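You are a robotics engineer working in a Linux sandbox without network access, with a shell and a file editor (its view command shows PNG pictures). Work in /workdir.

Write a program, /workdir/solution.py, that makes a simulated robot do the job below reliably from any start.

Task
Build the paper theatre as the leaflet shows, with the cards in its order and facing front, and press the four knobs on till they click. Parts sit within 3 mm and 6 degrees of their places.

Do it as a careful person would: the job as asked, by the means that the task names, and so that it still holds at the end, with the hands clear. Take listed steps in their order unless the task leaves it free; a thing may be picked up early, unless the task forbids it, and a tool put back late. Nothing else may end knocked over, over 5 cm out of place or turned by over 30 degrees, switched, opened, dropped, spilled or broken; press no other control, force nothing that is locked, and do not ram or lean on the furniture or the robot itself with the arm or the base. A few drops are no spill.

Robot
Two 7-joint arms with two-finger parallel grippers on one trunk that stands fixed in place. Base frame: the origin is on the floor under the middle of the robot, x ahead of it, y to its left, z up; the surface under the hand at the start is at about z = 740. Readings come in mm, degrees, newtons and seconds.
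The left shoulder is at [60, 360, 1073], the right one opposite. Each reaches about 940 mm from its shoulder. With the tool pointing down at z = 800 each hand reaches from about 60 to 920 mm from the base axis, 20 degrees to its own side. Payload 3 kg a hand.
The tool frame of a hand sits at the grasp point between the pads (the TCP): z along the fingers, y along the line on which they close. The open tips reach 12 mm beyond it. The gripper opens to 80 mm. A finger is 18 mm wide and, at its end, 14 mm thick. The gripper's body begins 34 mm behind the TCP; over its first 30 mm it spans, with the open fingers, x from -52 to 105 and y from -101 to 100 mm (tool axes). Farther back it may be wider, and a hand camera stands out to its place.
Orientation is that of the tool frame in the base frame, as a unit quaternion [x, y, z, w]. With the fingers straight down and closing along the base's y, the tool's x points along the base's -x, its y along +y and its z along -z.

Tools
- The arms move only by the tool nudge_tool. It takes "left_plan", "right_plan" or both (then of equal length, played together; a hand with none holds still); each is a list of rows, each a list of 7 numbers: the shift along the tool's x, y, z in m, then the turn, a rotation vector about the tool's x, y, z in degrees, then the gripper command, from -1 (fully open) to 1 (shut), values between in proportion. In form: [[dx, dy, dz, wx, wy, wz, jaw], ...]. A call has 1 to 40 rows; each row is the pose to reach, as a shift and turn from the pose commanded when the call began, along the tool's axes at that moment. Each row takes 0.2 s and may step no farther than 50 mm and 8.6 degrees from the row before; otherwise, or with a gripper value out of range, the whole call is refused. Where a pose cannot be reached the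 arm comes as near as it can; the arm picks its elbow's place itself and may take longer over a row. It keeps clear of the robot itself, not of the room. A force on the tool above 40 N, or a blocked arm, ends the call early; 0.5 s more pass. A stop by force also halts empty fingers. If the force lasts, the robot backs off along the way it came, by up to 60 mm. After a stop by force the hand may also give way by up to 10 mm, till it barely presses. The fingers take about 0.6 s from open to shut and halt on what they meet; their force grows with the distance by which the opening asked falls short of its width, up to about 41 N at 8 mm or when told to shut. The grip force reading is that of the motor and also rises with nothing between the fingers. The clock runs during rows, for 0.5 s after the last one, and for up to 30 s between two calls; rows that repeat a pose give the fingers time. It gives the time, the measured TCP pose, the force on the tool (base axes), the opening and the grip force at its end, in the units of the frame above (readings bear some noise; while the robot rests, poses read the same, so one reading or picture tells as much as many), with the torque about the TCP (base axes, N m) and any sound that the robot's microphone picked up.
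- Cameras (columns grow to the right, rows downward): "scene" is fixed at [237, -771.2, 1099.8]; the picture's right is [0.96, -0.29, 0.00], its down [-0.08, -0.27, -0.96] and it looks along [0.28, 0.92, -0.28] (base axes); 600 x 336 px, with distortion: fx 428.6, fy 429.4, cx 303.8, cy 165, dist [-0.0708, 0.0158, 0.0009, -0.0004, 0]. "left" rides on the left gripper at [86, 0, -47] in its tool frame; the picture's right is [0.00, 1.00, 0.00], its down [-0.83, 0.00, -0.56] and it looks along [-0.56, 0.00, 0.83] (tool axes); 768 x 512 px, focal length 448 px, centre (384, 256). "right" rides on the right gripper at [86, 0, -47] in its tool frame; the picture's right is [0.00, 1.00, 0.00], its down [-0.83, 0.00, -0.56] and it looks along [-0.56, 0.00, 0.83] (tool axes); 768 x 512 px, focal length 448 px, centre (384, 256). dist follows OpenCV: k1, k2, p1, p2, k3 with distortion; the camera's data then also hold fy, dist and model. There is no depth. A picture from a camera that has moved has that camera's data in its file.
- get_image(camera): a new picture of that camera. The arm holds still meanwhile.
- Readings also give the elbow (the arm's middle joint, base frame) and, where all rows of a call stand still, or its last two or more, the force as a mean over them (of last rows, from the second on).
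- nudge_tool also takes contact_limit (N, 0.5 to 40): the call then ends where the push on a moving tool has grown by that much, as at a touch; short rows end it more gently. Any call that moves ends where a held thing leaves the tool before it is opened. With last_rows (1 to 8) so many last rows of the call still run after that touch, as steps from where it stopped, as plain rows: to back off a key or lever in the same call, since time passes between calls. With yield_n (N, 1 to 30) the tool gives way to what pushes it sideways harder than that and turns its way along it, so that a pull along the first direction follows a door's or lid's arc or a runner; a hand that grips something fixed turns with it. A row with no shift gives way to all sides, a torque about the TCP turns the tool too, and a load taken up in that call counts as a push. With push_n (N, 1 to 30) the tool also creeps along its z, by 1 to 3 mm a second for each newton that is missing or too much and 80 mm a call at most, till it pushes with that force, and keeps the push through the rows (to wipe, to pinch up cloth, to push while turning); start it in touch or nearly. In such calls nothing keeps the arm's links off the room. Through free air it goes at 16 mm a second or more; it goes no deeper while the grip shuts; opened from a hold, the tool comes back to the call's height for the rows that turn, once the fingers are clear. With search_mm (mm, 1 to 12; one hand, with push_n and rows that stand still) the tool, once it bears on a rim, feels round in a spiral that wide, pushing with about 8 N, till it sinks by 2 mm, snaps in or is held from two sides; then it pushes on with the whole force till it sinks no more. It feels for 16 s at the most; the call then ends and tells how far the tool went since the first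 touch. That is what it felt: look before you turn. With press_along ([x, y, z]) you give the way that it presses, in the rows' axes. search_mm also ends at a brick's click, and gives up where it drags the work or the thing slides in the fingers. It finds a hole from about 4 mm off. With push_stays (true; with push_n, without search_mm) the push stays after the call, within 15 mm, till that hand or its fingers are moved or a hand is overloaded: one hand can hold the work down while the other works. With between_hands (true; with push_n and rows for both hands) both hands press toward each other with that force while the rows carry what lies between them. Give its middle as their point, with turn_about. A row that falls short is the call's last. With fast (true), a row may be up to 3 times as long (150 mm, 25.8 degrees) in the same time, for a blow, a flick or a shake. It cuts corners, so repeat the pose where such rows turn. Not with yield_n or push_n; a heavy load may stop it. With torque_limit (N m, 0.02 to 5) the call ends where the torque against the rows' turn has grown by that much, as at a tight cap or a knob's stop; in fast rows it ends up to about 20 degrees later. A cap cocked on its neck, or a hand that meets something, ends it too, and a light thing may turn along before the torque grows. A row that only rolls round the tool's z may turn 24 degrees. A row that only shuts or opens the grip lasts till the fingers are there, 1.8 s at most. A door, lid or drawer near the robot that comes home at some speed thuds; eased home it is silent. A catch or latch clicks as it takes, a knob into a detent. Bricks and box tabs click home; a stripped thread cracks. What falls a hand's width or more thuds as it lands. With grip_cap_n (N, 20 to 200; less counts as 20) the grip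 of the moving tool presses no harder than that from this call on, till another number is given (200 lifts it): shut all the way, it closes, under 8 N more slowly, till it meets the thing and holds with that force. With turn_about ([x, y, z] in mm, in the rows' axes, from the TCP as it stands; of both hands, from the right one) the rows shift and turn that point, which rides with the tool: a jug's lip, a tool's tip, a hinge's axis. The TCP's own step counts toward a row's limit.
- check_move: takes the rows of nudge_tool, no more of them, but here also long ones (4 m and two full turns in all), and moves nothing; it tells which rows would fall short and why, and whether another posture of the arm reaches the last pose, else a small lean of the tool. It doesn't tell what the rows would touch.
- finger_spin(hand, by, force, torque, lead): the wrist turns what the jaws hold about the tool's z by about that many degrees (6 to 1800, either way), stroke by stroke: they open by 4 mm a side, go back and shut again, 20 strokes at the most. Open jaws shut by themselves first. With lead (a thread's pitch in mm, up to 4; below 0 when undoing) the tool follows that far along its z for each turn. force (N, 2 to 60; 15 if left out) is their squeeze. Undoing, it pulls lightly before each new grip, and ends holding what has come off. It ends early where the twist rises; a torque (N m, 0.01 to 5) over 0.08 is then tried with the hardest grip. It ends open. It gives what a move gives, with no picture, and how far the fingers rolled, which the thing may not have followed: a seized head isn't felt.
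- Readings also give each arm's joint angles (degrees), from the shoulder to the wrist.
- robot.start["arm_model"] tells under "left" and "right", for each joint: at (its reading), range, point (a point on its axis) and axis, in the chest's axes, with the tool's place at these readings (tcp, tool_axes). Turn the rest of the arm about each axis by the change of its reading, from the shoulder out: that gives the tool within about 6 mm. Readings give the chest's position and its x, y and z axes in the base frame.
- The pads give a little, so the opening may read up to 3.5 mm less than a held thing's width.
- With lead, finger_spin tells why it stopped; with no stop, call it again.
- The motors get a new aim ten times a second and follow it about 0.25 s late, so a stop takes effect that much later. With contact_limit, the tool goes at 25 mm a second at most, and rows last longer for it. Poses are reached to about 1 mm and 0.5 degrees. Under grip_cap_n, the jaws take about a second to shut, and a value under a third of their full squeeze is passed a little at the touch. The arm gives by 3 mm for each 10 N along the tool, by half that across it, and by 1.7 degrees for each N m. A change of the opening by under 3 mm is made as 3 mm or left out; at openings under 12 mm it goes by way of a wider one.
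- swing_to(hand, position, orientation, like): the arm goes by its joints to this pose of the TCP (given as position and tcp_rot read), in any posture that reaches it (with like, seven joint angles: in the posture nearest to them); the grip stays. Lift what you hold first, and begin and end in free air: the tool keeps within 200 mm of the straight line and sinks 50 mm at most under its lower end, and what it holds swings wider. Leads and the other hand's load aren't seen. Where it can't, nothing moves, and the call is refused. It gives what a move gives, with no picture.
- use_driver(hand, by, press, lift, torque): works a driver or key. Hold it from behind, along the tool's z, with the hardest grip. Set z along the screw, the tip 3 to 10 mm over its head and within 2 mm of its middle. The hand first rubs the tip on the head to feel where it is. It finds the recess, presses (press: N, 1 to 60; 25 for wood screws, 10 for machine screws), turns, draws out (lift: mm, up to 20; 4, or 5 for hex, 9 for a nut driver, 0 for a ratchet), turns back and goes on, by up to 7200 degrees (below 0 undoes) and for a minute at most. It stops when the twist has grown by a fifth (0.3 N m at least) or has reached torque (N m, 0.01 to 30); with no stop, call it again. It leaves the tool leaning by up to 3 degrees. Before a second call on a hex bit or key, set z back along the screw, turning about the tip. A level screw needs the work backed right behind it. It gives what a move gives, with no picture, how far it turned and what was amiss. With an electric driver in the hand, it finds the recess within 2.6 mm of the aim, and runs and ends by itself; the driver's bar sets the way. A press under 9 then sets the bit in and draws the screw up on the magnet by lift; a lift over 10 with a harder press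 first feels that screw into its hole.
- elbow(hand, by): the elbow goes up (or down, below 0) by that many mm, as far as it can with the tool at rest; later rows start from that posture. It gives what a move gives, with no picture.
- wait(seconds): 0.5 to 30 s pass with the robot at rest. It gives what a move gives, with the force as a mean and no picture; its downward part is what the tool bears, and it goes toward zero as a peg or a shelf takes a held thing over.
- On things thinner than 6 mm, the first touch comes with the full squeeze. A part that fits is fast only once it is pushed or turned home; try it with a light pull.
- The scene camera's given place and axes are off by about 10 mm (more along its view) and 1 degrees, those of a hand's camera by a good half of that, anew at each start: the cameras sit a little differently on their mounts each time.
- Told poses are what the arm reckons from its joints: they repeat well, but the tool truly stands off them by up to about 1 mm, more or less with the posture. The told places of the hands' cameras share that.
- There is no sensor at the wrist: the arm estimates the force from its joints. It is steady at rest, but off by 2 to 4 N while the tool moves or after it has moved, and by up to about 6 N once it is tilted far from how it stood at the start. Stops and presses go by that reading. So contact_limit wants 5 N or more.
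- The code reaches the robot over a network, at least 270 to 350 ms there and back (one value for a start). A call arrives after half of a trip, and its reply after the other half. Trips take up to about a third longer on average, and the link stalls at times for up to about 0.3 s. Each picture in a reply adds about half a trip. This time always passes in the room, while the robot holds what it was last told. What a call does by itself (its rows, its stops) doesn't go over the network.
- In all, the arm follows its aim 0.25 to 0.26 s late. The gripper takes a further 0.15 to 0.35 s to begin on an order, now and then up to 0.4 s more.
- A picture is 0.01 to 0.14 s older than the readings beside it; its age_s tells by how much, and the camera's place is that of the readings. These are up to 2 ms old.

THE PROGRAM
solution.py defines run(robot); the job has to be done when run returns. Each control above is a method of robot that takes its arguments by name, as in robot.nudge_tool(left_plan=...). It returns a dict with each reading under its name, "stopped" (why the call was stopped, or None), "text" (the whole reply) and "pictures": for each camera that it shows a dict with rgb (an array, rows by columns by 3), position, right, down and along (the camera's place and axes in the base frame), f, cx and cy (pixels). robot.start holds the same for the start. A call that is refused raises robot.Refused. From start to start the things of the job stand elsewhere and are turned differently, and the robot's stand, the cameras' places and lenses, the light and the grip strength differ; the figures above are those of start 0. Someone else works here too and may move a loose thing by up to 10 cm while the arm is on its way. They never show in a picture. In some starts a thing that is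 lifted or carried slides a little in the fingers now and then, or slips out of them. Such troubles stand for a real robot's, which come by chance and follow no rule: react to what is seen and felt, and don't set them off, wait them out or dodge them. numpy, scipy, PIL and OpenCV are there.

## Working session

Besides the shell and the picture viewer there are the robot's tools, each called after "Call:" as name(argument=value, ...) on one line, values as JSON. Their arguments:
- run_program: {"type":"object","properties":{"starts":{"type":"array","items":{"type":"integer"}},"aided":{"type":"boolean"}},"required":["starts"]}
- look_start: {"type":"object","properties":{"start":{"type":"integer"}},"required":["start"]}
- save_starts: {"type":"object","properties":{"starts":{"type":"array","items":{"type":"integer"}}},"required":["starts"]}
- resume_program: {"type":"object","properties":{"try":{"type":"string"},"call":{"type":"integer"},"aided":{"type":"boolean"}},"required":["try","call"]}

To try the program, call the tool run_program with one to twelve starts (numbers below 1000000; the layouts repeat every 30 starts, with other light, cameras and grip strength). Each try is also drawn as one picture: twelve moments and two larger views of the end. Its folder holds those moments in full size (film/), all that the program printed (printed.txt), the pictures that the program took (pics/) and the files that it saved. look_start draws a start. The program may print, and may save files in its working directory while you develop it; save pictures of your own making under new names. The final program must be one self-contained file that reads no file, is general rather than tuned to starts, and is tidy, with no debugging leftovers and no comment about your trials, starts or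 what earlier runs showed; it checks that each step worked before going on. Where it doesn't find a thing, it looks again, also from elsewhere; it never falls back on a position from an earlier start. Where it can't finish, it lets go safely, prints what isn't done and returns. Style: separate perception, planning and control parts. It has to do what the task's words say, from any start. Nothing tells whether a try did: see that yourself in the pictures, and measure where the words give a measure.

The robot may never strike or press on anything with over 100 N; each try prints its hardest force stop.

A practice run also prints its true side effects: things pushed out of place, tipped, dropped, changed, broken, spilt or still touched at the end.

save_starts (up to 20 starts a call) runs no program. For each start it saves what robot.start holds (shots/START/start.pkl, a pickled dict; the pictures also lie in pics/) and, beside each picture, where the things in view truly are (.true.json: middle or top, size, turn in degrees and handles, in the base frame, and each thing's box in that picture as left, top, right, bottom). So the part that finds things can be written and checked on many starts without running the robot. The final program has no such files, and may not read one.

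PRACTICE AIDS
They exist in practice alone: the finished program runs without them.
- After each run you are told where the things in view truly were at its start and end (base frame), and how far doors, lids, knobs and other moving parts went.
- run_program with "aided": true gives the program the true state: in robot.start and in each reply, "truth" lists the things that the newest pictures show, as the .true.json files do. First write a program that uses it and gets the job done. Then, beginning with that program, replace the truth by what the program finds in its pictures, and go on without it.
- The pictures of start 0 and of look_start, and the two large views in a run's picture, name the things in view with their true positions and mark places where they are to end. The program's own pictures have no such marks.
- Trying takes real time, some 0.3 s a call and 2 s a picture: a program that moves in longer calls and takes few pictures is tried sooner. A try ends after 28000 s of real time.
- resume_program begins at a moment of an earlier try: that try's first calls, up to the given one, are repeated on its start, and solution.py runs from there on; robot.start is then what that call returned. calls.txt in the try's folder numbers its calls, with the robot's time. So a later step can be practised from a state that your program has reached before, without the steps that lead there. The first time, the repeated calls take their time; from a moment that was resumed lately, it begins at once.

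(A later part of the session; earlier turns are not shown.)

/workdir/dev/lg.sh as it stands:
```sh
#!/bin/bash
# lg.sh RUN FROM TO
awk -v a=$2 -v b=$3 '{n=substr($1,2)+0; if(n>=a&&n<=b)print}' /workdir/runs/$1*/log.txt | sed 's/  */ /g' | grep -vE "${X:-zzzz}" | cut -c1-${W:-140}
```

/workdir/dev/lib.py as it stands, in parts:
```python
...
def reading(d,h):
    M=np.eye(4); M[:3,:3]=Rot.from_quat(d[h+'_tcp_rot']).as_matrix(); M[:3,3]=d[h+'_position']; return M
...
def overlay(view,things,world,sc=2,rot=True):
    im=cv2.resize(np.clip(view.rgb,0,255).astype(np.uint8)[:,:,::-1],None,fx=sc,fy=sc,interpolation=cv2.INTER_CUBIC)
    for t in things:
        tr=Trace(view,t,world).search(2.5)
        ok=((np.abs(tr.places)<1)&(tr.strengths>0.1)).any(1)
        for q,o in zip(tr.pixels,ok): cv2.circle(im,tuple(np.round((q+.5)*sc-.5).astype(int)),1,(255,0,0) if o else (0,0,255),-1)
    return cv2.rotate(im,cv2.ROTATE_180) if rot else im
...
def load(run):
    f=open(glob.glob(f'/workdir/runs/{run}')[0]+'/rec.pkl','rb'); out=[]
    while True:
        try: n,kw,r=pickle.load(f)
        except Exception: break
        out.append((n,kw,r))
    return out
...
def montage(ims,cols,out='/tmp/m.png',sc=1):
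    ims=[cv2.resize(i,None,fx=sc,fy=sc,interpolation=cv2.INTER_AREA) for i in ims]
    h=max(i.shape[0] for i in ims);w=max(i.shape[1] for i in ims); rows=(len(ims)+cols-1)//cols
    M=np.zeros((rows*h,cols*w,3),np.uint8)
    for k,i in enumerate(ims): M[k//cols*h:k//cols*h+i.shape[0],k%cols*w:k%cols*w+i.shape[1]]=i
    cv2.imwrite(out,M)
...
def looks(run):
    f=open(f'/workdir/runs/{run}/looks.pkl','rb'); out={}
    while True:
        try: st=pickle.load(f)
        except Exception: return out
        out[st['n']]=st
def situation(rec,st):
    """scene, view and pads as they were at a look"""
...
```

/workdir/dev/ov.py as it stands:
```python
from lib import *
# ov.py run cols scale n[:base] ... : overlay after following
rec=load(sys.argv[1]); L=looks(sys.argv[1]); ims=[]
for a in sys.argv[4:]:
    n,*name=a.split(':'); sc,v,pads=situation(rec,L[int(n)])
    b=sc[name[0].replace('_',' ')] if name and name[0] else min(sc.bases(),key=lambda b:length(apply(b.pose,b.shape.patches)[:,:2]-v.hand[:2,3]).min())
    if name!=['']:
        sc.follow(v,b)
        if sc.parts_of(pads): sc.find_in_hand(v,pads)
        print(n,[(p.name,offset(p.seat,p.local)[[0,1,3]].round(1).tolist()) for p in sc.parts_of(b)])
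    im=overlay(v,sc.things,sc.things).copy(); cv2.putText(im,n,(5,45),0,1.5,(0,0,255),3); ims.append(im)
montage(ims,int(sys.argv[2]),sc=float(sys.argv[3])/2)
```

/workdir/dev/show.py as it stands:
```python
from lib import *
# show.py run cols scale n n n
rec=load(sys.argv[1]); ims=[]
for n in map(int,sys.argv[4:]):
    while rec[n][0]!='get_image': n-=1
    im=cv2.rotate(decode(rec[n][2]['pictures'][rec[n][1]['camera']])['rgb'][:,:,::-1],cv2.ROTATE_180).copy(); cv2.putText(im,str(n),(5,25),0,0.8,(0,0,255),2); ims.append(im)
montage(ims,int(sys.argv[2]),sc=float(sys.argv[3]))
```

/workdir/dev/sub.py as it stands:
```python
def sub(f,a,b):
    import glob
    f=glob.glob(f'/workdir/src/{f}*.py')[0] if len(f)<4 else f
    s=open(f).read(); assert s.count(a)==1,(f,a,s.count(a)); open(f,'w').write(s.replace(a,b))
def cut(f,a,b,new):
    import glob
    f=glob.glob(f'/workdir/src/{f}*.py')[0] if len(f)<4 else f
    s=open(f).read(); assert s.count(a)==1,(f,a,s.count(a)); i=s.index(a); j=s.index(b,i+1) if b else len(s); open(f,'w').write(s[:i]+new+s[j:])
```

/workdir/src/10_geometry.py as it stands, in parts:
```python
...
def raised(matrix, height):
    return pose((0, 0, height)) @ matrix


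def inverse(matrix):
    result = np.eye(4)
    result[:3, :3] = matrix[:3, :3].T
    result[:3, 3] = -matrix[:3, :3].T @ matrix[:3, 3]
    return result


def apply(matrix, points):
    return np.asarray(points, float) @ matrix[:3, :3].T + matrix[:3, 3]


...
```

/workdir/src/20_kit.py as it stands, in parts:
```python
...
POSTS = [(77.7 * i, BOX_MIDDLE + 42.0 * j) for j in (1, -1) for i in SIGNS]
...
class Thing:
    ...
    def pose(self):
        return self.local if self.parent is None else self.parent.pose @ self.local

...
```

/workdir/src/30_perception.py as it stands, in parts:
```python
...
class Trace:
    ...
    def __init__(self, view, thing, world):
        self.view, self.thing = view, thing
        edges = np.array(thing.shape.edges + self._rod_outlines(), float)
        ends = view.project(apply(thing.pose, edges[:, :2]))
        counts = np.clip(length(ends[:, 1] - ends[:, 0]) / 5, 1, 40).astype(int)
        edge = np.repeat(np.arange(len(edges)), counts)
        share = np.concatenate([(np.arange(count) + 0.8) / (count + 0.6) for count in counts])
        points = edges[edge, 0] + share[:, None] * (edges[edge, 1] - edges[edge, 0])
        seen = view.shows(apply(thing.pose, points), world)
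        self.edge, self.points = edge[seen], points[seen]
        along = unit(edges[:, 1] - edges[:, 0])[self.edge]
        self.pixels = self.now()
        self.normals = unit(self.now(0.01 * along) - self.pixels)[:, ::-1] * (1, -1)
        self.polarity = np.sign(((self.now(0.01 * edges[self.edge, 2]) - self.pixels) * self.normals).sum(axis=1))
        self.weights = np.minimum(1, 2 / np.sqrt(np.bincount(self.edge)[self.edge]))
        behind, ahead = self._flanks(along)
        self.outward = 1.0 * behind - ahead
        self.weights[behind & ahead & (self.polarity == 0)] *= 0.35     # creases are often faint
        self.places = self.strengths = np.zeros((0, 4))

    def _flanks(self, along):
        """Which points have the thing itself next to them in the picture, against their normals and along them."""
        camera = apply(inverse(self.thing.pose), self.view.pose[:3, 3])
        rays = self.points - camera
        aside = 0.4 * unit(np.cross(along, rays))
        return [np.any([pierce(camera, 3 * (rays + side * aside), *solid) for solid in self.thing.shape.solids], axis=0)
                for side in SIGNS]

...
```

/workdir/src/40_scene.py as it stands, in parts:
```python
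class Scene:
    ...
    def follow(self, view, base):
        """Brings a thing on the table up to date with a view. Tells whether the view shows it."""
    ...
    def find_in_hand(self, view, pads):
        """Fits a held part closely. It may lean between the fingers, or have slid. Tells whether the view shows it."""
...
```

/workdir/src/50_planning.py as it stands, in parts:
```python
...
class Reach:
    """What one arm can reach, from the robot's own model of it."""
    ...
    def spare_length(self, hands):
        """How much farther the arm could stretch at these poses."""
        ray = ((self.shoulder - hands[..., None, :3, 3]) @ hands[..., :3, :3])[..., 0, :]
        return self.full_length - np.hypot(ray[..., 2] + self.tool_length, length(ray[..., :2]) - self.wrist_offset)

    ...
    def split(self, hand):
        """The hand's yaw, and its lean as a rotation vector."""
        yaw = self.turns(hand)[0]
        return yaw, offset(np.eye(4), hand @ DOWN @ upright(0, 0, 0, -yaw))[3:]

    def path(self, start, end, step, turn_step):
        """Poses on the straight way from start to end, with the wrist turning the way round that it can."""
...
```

View /tmp/m.png

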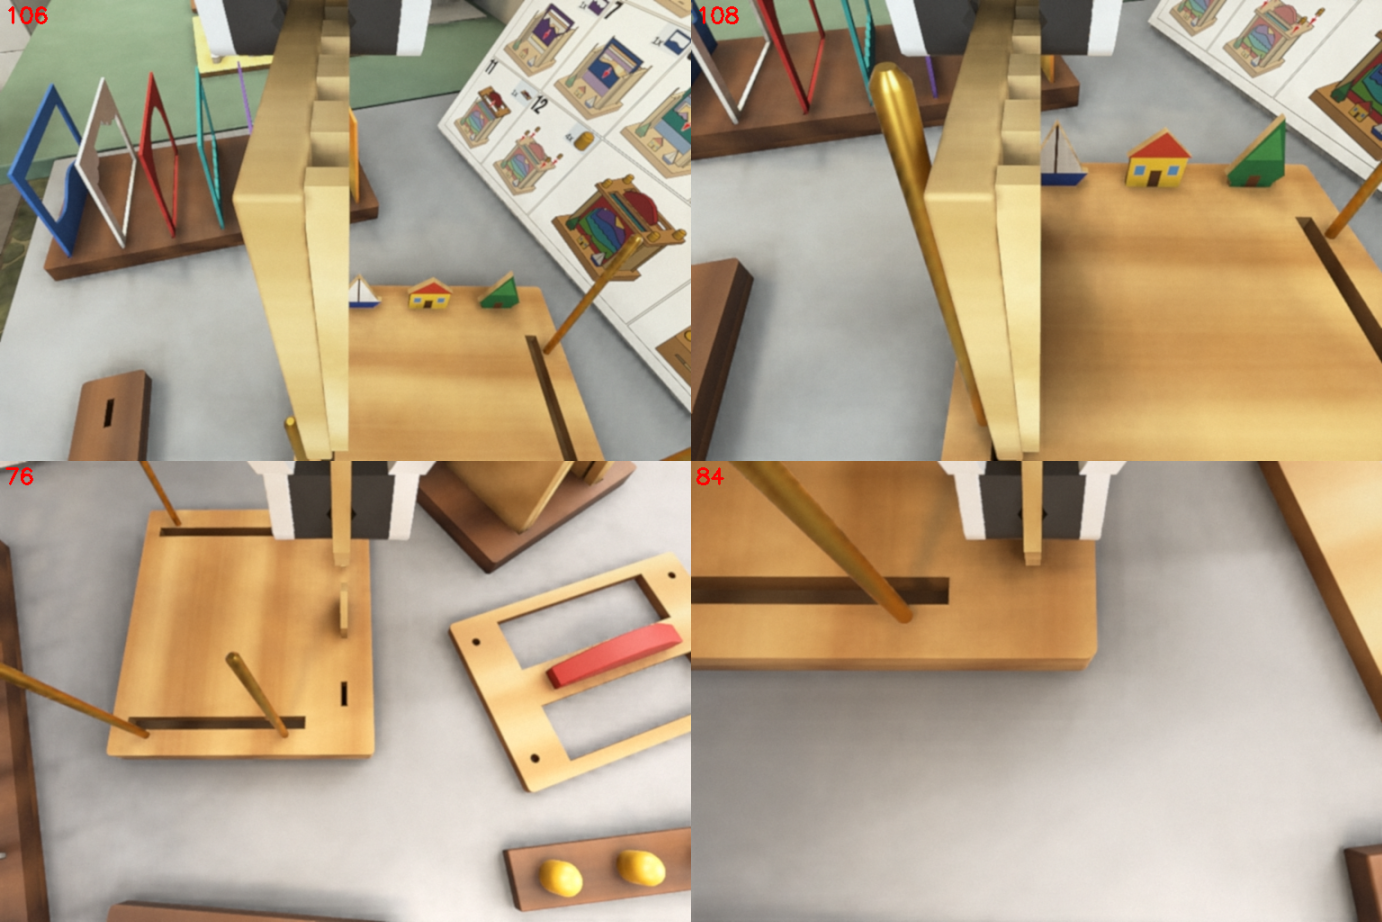

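```bash
cd /workdir/dev; cat > raw.py <<'E'
from lib import *
rec=load(sys.argv[1])
for i in range(int(sys.argv[2]),int(sys.argv[3])+1):
    n,kw,r=rec[i]
    if n=='get_image': continue
    h='left' if 'left_plan' in kw or kw.get('hand')=='left' else 'right'
    print(i,round(r['time_s'],1),h[0],len(kw.get(h+'_plan',[])),r[h+'_position'],r[h+'_contact_force'],r[h+'_ft_torque'],np.round(r[h+'_joint angles']).astype(int).tolist(),r[h+'_width'],r.get('heard',''),(r['stopped'] or '')[:int(os.environ.get('W',90))])
E
python3 raw.py 016_start127 105 118; python3 - <<'E'
from lib import *
rec=load('016_start127'); print(rec[107][2]['text'][:300]); 
print([ (t['name'],t['centre']) for t in rec[108][2]['truth']][:30] if isinstance(rec[108][2]['truth'],list) else rec[108][2]['truth'].keys())
L=looks('016_start127'); sc,v,pads=situation(rec,L[110]); 
P=apply(inverse(v.hand)@sc['stage'].pose,[(x,y,138) for x,y in POSTS]); print(P)
rec=load('016_start121'); print(rec[339][2]['text'][:400])
E
python3 raw.py 016_start121 336 339; cd ..; X="follow|then" dev/lg.sh 016_start124 278 306
```

```text
105 223.9 r 20 [628.7, 81.6, 997.1] [0.3, -0.6, -2.3] [0.23, -0.01, 0.07] [6, 37, 39, 87, -21, 58, -24] 12.5  
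107 228.2 r 14 [625.9, 81.5, 876.2] [-1.6, -4.6, 15.2] [0.19, -0.07, 0.21] [10, 45, 33, 91, -26, 45, -22] 12.5  
109 230.4 r 7 [625.4, 82.5, 873.1] [-0.9, -0.4, -0.9] [0.18, -0.07, 0.24] [9, 46, 34, 92, -26, 44, -22] 12.5  stopped in row 4 (right hand): the force on the tool changed by as much as was asked; the 
111 237.2 r 27 [623.3, 80.7, 872.0] [-0.8, 0.6, -1.8] [0.16, -0.06, 0.06] [8, 45, 34, 93, -25, 42, -22] 12.5  
112 238.6 r 5 [624.1, 80.8, 871.7] [0.1, 2.0, 0.2] [0.08, -0.17, 0.04] [8, 45, 34, 93, -25, 42, -22] 12.5  stopped in row 3 (right hand): the force on the tool changed by as much as was asked; the 
114 245.7 r 25 [623.3, 80.7, 871.0] [-1.3, -0.3, 1.9] [0.01, -0.17, 0.15] [9, 46, 34, 92, -25, 43, -23] 12.5  
115 247.1 r 5 [623.2, 80.4, 869.9] [-0.5, -0.7, -0.8] [0.01, -0.19, 0.1] [9, 45, 34, 93, -25, 43, -23] 12.5  stopped in row 3 (right hand): the force on the tool changed by as much as was asked; the 
117 253.8 r 25 [623.5, 80.2, 869.1] [-0.5, 0.8, -0.1] [0.04, 0.17, 0.11] [9, 46, 34, 92, -25, 43, -23] 12.5  
118 255.2 r 4 [623.6, 80.2, 868.2] [0.2, 0.8, -3.1] [0.01, -0.01, 0.06] [9, 46, 33, 92, -25, 43, -22] 12.5  stopped in row 3 (right hand): the force on the tool changed by as much as was asked; the 
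time_s: 228.2
left_position: [381.4, 558.6, 1059.2]
left_tcp_rot: [0.001, 1.0, -0.002, 0.0]
left_contact_force: [0.4, 0.2, 1.0]
left_ft_torque: [0.18, 0.03, -0.08]
left_width: 22.0
left_grip_force: 0.2
left_joint angles: [-28.5, -29.3, -3.1, 149.6, -1.5, 59.8, -30.5]
left_elbow: [-14.9, 324.0, 1389.
[('theatre stage', [695.0, 78.0, 809.0]), ('side wall', [626.0, 82.0, 814.0]), ('side wall', [737.0, -220.0, 801.0]), ('sky card', [699.0, 326.0, 795.0]), ('cloud card', [493.0, 333.0, 795.0]), ('mountain card', [617.0, 329.0, 795.0]), ('hill card', [451.0, 334.0, 795.0]), ('lake card', [577.0, 330.0, 795.0]), ('meadow card', [657.0, 327.0, 795.0]), ('curtain card', [535.0, 331.0, 795.0]), ('theatre roof', [559.0, -181.0, 760.0]), ('tree figure', [763.0, 122.0, 775.0]), ('house figure', [713.0, 137.0, 771.0]), ('boat figure', [664.0, 152.0, 773.0]), ('roof knob', [440.0, -66.0, 759.0]), ('roof knob', [443.0, -111.0, 759.0])]
[[  40.19 -144.8   -11.04]
 [  40.06   10.6   -10.74]
 [ -42.77 -144.89    2.11]
 [ -42.9    10.51    2.42]]
time_s: 678.5
left_position: [377.7, 560.4, 1059.1]
left_tcp_rot: [-0.003, 1.0, -0.003, 0.0]
left_contact_force: [-0.6, -0.7, 1.3]
left_ft_torque: [0.15, -0.14, -0.02]
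left_width: 32.2
left_grip_force: 0.0
left_joint angles: [-49.9, -31.0, 16.6, 149.7, 10.0, 60.7, -40.2]
left_elbow: [17.0, 272.1, 1385.0]
right_position: [751.4, -16.3, 941.8]
right_tcp_rot: [-0.459, 0.889, 0.003, 0.0]
right_contact
336 673.0 r 5 [751.7, -17.2, 886.6] [1.2, 1.4, 1.3] [-0.2, 0.22, 0.05] [18, 55, 13, 63, -12, 64, -23] 15.9  stopped in row 5 (right hand): the force on the tool changed by as much as was asked; the 
337 674.4 r 3 [752.2, -16.8, 884.9] [-5.8, -3.4, 21.5] [-0.33, 0.41, 0.03] [18, 55, 13, 63, -12, 63, -23] 15.9 snap 
338 676.7 r 1 [752.1, -16.8, 884.8] [1.2, 1.7, 1.4] [-0.22, 0.35, 0.1] [18, 54, 13, 64, -12, 62, -23] 31.9  
339 678.5 r 5 [751.4, -16.3, 941.8] [0.4, 0.9, -1.3] [-0.1, 0.23, -0.13] [18, 51, 14, 61, -11, 69, -24] 31.9  
[280] in hand 0.88 [ 0.05 -0.1 -0.11 0.08 0.01 -0. ]
[280] at [-0.65 -0.71 52.02 0.26 0.07 0.08]
[282] in hand 0.86 [ 0.05 -0.07 -0.16 0.01 0.01 -0. ]
[282] at [-0.13 -0.42 19.02 -0.3 0.13 0.03]
[283] lowered [-0.01 -0.81 9.67 0.22 0.17 0. ] [-0.5 1.4 2. ] True {}
[284] FAILED knob 
[287] in hand 0.88 [ 0.05 -0.1 -0.11 0.09 0.01 -0. ]
[287] at [ 0.17 -0.35 51.77 0.18 0.08 0.05]
[289] in hand 0.87 [-0.1 -0.07 -0.03 -0.03 0. 0. ]
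[289] at [-0. 0.98 19.16 -0.21 -0.09 0.02]
[290] lowered [ 0.24 -0.49 10. -0.21 -0.06 -0.12] [ 0. -0.5 1.4] True {}
[291] FAILED knob 
[294] in hand 0.88 [ 0.1 -0.09 -0.15 0.08 0.03 -0. ]
[294] at [ 0.01 -0.47 50.97 -0.23 -0.19 0.01]
[296] in hand 0.85 [ 0.12 -0.09 -0.22 0.03 0.03 -0. ]
[296] at [-0.48 0.02 19.63 0.25 -0.11 0.01]
[297] lowered [-0. 0.4 10.55 0.31 -0.06 0.02] [-0.7 0.1 1.3] True {}
[298] FAILED knob 
[301] in hand 0.81 [ 0.24 -0.07 -0.37 0.06 0.08 -0. ]
[301] at [ 0.02 -0.17 52.38 -0.29 0.28 0.01]
[303] in hand 0.81 [ 0.13 -0.09 -0.36 0.02 0.07 -0. ]
[303] at [ 0.13 0.15 18.49 0.26 -0.13 -0.06]
[304] lowered [ 0.67 0.23 2.65 -0.27 -0.13 0.01] [-2.9 -1.5 7. ] False {}
[305] !! None snap 16.2
[305] lowered [ 0.37 0.61 0.05 0.04 -0.05 0.11] [-8.9 -3.7 23.3] False {'heard': 'snap'}
```

```bash
cd /workdir/dev; python3 ov.py 016_start127 2 1.1 108: 119; python3 - <<'E'
from lib import *
rec=load('016_start127')
for i in (101,106,108,110,113,116,119):
    print(i,[ (t['centre'],t.get('size')) for t in rec[i][2]['truth'] if t['name']=='side wall'][0], rec[i-1][2]['right_position'],rec[i-1][2]['right_width'])
print([t for t in rec[106][2]['truth'] if t['name']=='side wall'][0])
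E
```

```text
[0]    in hand 0.31 [-1.1   0.14  0.71 -0.08 -0.09  0.12]
[0]    SLID? 0.86 [ -0.59  -0.1    7.1    0.07 -22.51   0.26]
119 [('house', [-0.1, 0.1, 0.8]), ('boat', [0.2, -0.1, -0.1]), ('tree', [0.1, 0.0, -0.1])]
101 ([732.0, -150.0, 801.0], [13.0, 108.0, 112.0]) [731.1, -152.7, 881.6] 32.3
106 ([627.0, 83.0, 935.0], [13.0, 108.0, 112.0]) [628.7, 81.6, 997.1] 12.5
108 ([626.0, 82.0, 814.0], [13.0, 108.0, 112.0]) [625.9, 81.5, 876.2] 12.5
110 ([626.0, 82.0, 816.0], [13.0, 108.0, 112.0]) [625.4, 82.5, 873.1] 12.5
113 ([624.0, 82.0, 814.0], [13.0, 108.0, 112.0]) [624.1, 80.8, 871.7] 12.5
116 ([622.0, 79.0, 812.0], [13.0, 108.0, 112.0]) [623.2, 80.4, 869.9] 12.5
119 ([622.0, 77.0, 811.0], [13.0, 108.0, 112.0]) [623.6, 80.2, 868.2] 12.5
{'name': 'side wall', 'centre': [627.0, 83.0, 935.0], 'size': [13.0, 108.0, 112.0], 'yaw': -17.0, 'tilt': 0, 'foot_top_z': [879.0, 991.0]}
```

View /tmp/m.png

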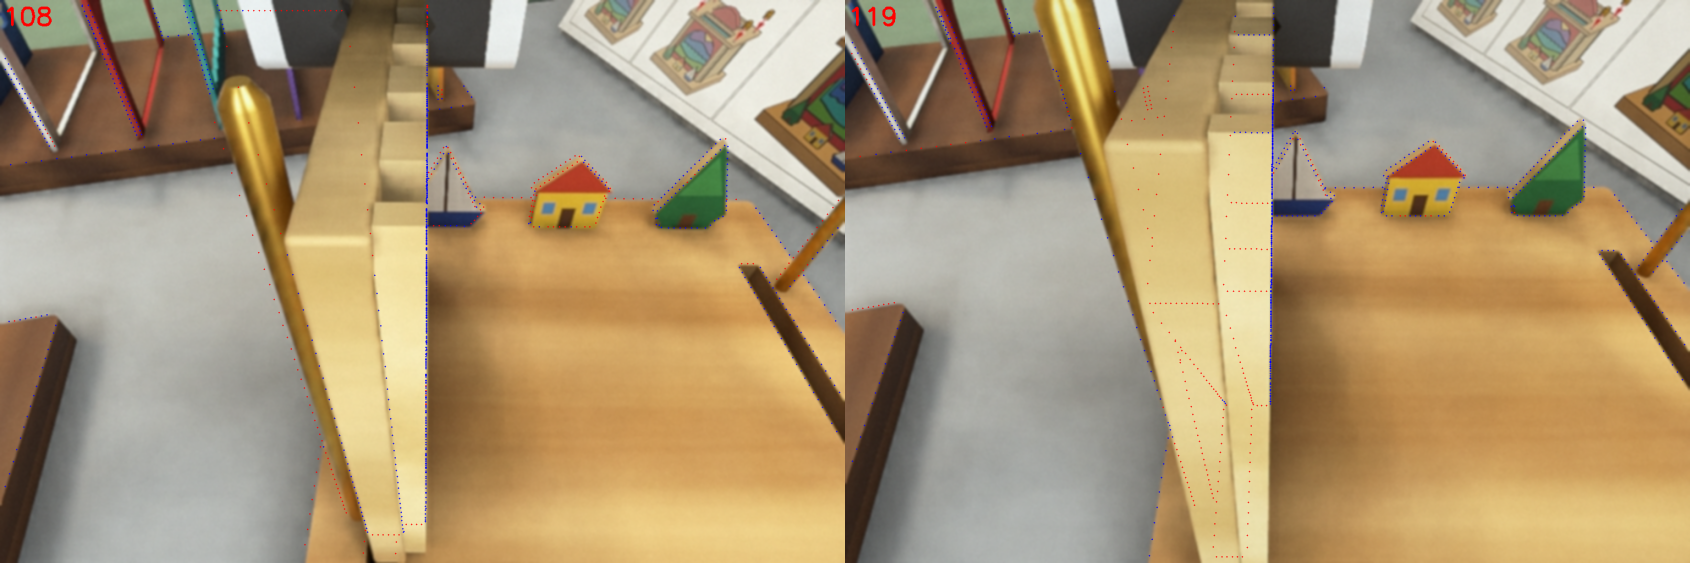

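```bash
cd /workdir/dev; python3 - <<'E'
from sub import *
sub('30','''        self.weights = np.minimum(1, 2 / np.sqrt(np.bincount(self.edge)[self.edge]))
''','''        self.weights = self._line_weights()
''')
sub('30','''    def _flanks(self''','''    def _line_weights(self):
        """Many points on one line of the picture tell little more than a few, even if they belong to different edges."""
        _, first, edge = np.unique(self.edge, return_index=True, return_inverse=True)
        normals = self.normals[first]
        gaps = normals @ self.pixels.T - (normals * self.pixels[first]).sum(axis=1)[:, None]
        counts = ((abs(gaps) < 1.5) & (abs(normals @ self.normals.T) > 0.995)).sum(axis=1).clip(1)[edge]
        return np.minimum(np.minimum(1, 2 / np.sqrt(counts)), 13 / counts)

    def _flanks(self''')
E
cat > t32.py <<'E'
from lib import *
ims=[]
for run,ns in (('016_start124',(282,284,291,298,303)),('016_start121',(314,316,323,330,335))):
    rec=load(run); L=looks(run)
    for n in ns:
        sc,v,pads=situation(rec,L[n]); sc.follow(v,sc['stage']); sc.find_in_hand(v,pads)
        im=overlay(v,sc.things,sc.things,3)[0:200*3,325*3:445*3].copy(); cv2.putText(im,str(n),(5,25),0,0.8,(0,0,255),2); ims.append(im)
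montage(ims,5)
E
python3 t32.py
```

```text
[0]    in hand 0.86 [ 0.05 -0.07 -0.16  0.01  0.01 -0.  ]
[0]    in hand 0.85 [ 0.04 -0.09 -0.14  0.03  0.   -0.  ]
[0]    in hand 0.79 [ 0.05 -0.1  -0.15  0.05  0.01 -0.  ]
[0]    in hand 0.8 [ 0.05 -0.13 -0.26  0.11  0.05  0.  ]
[0]    in hand 0.81 [ 0.13 -0.09 -0.36  0.02  0.07 -0.  ]
[0]    in hand 0.86 [-0.38 -0.32  0.23  0.14 -0.08 -0.  ]
[0]    in hand 0.88 [-0.3  -0.32  0.25  0.17 -0.05  0.  ]
[0]    in hand 0.86 [-0.01 -0.31  0.02  0.04 -0.01 -0.  ]
[0]    in hand 0.88 [ 0.09 -0.27 -0.04  0.04  0.03 -0.  ]
[0]    in hand 0.89 [-0.09 -0.23  0.12  0.06 -0.   -0.  ]
```

View /tmp/m.png

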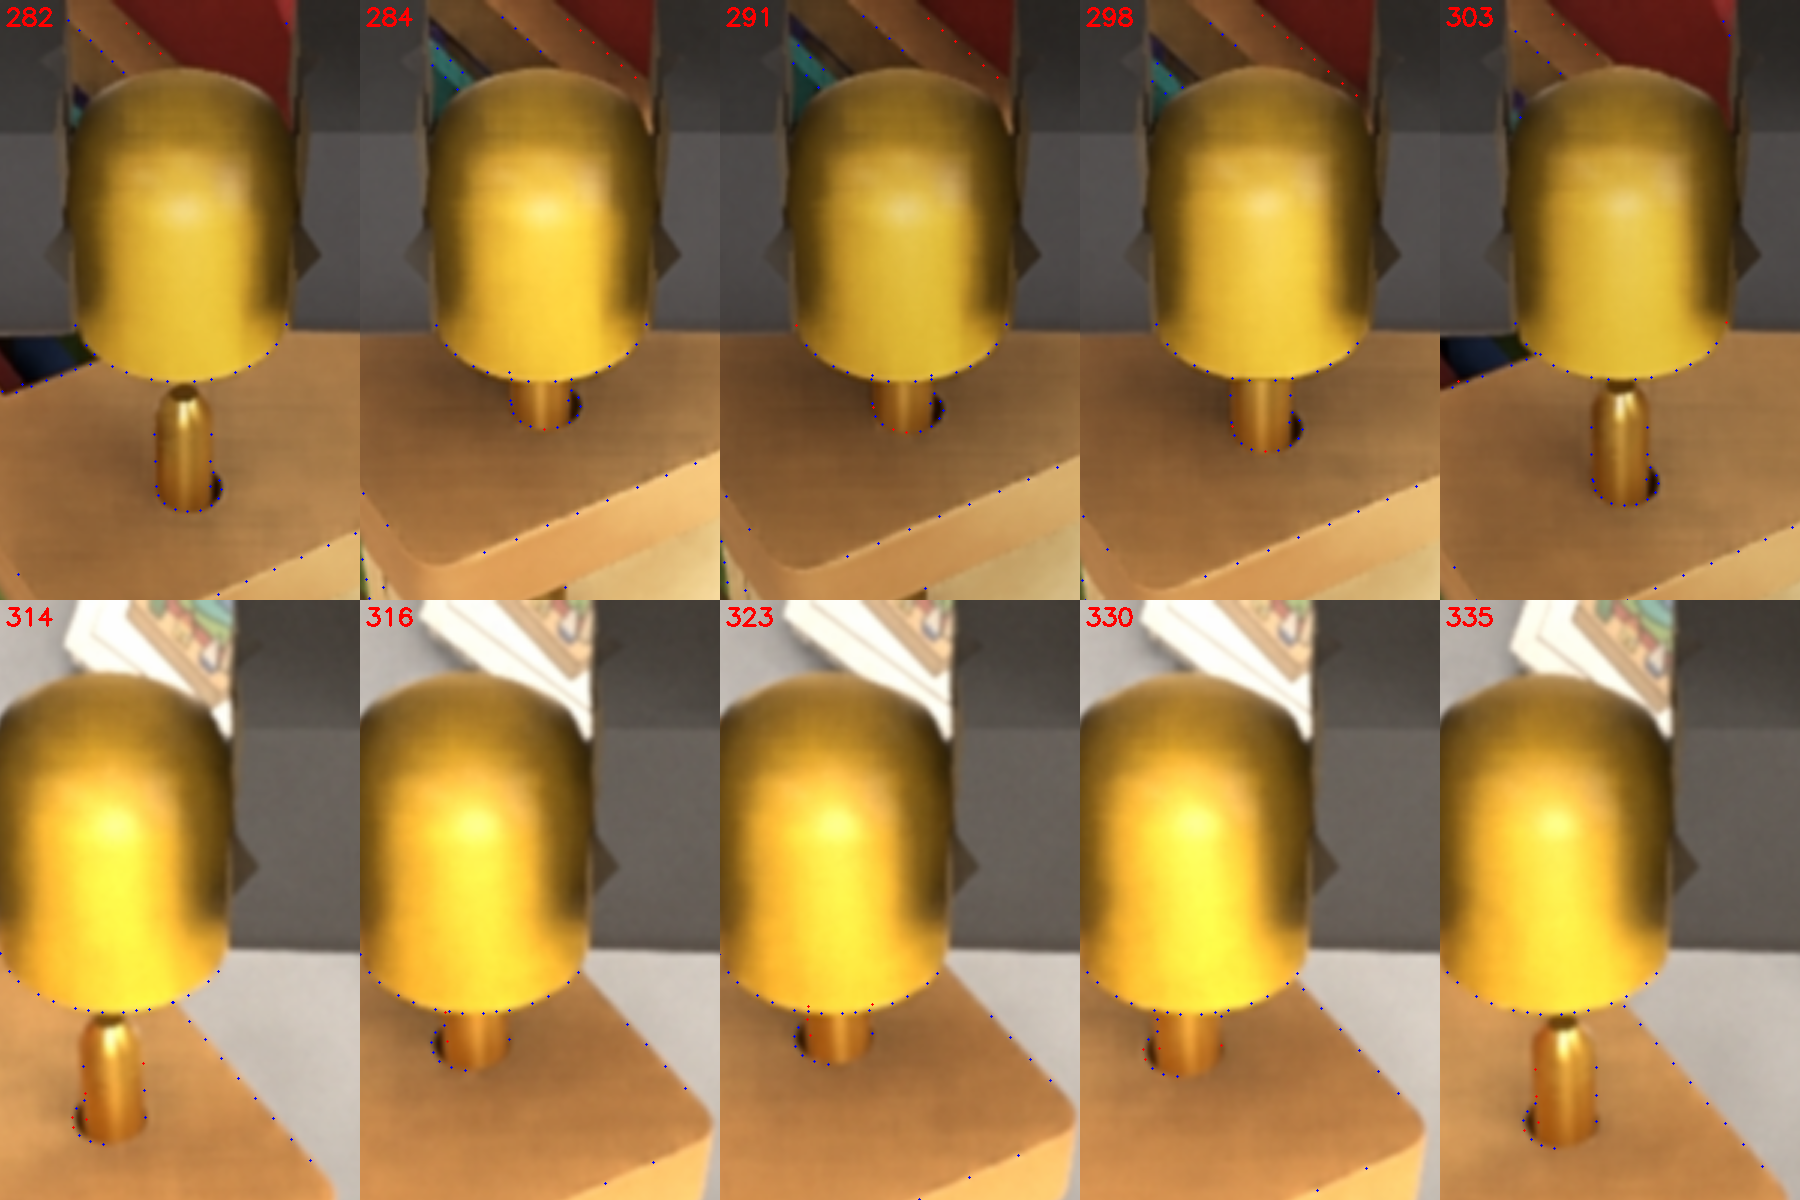

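```bash
cd /workdir/dev; python3 - <<'E'
from lib import *
rec=load('016_start121'); t=rec[339][2]['text']; print(t[t.index('right_elbow'):][:600]); print(np.array(rec[339][1]['right_plan'])[:,:3]*1000)
R=Reach('right',rec[0][2]); H=reading(rec[339][2],'right'); print([R.spare_length(raised(H,z)).round(1) for z in(-57,0,14,80)])
print([(i,rec[i][2]['right_position']) for i in range(300,339) if 'right_plan' in rec[i][1] and rec[i][2]['right_position'][2]>900])
rec=load('016_start126'); t=rec[75][2]['text']; print(t[t.index('right_elbow'):][:600])
for i in (71,74): print([t for t in rec[i][2].get('truth',[]) if 'tree' in t['name']])
E
python3 raw.py 016_start126 70 75; python3 show.py 016_start126 1 1 74
```

```text
right_elbow: [334.8, -248.9, 1208.0]
right joints allow a turn about the tool's z of: [150.0, -200.0]
chest position: [0.1, 0.0, 1072.9]
chest axes: [[1.0, 0.0, 0.0], [0.0, 1.0, 0.0], [0.0, 0.0, 1.0]]
[[  0.01   0.01  -8.75]
 [  0.04   0.03 -26.25]
 [  0.06   0.05 -43.75]
 [  0.09   0.07 -61.25]
 [  0.1    0.08 -70.  ]]
[np.float64(34.9), np.float64(30.9), np.float64(29.2), np.float64(17.6)]
[(304, [493.8, -235.7, 931.5]), (311, [752.6, -17.6, 934.9]), (313, [751.3, -18.2, 902.0]), (317, [751.5, -17.4, 903.8]), (318, [751.4, -17.3, 934.2]), (320, [751.6, -17.1, 902.1]), (324, [751.6, -17.4, 903.1]), (325, [752.2, -17.6, 934.6]), (327, [752.4, -18.2, 902.0]), (331, [752.7, -17.2, 902.9]), (332, [751.4, -16.5, 934.6]), (334, [751.5, -16.8, 901.8])]
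right_elbow: [-2.0, -303.8, 1389.0]
left joints allow a turn about the tool's z of: [260.0, -80.0]
chest position: [0.1, -0.1, 1073.0]
chest axes: [[1.0, 0.0, -0.0001], [0.0, 1.0, 0.0], [0.0001, 0.0, 1.0]]
[{'name': 'tree figure', 'centre': [549.0, 46.0, 771.0], 'size': [30.0, 4.0, 50.0], 'yaw': -85.0, 'tilt': 0, 'foot_top_z': [746.0, 796.0]}]
[{'name': 'tree figure', 'centre': [633.0, 63.0, 754.0], 'size': [30.0, 4.0, 50.0], 'yaw': -70.0, 'tilt': 59, 'foot_top_z': [739.0, 769.0]}]
70 145.7 l 10 [548.7, 46.4, 771.5] [1.2, 1.3, -0.3] [-0.16, 0.1, 0.38] [14, 41, 22, 108, -36, 50, -25] 21.6  
71 147.6 l 1 [548.7, 46.5, 771.6] [1.2, 1.5, -0.3] [-0.18, 0.1, 0.38] [14, 41, 22, 108, -36, 50, -25] 3.9  
72 149.5 l 5 [548.6, 46.7, 791.1] [0.3, 1.2, -0.4] [-0.12, 0.14, -0.07] [14, 38, 23, 109, -35, 51, -26] 3.9  
73 152.7 l 12 [652.7, 64.6, 923.3] [0.2, 1.0, 0.7] [-0.08, 0.1, 0.14] [12, 38, 23, 87, -25, 72, -31] 0.0 thud stopped in row 12 (left hand): the held thing left the tool; the commanded pose is now the
75 157.6 l 17 [604.4, 33.3, 1182.3] [0.8, 0.3, 0.0] [-0.06, 0.18, -0.01] [16, 26, 18, 66, 1, 101, 37] 80.0  
```

View /tmp/m.png

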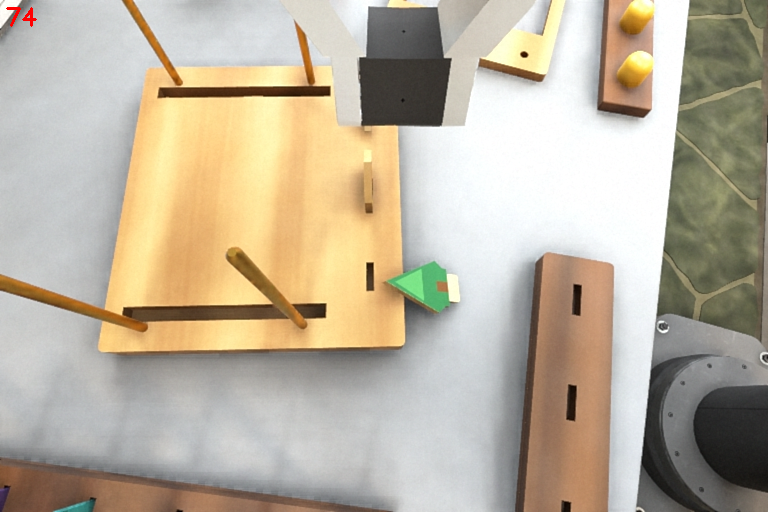

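```bash
cd /workdir/dev; python3 - <<'E'
from lib import *
rec=load('016_start126'); r=rec[75][2]; print(r['text'][:120], r['stopped'], r['left_tcp_rot'], [k for k in r if not k.startswith(('left','right','chest'))])
H=reading(rec[73][2],'left'); rows=np.array(rec[75][1]['left_plan']); print([ (H@pose(w[:3]*1000,w[3:6]))[:3,3].round().tolist() for w in rows[-7:]])
import re,collections
c=collections.Counter()
for run in sorted(glob.glob('/workdir/runs/01[56]*')):
    rec=load(os.path.basename(run))
    for n,kw,r in rec:
        for l in r.get('text','').split('\n'):
            if not re.match(r'(left|right|chest|time)',l): c[re.sub(r'[-\d.]+','#',l)[:170]]+=1
for k,v in c.most_common(14): print(v,k)
E
```

```text
time_s: 157.6
left_position: [604.4, 33.3, 1182.3]
left_tcp_rot: [-0.04, 0.991, -0.006, -0.129]
left_contact_force: [0.8 None [-0.04, 0.991, -0.006, -0.129] ['stopped', 'text', 'time_s', 'truth', 'pictures']
[[626.0, 47.0, 1082.0], [622.0, 45.0, 1101.0], [618.0, 42.0, 1119.0], [614.0, 40.0, 1137.0], [610.0, 37.0, 1155.0], [606.0, 34.0, 1173.0], [604.0, 33.0, 1182.0]]
1488 taken
69 stopped in row # (left hand): the force on the tool changed by as much as was asked; the commanded pose now lies on the row's line, as far along as the tool got
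51 stopped in row # (right hand): the force on the tool changed by as much as was asked; the commanded pose now lies on the row's line, as far along as the tool got
40 heard: snap
2 heard: thud
1 stopped in row # (left hand): the held thing left the tool; the commanded pose is now the measured one
```

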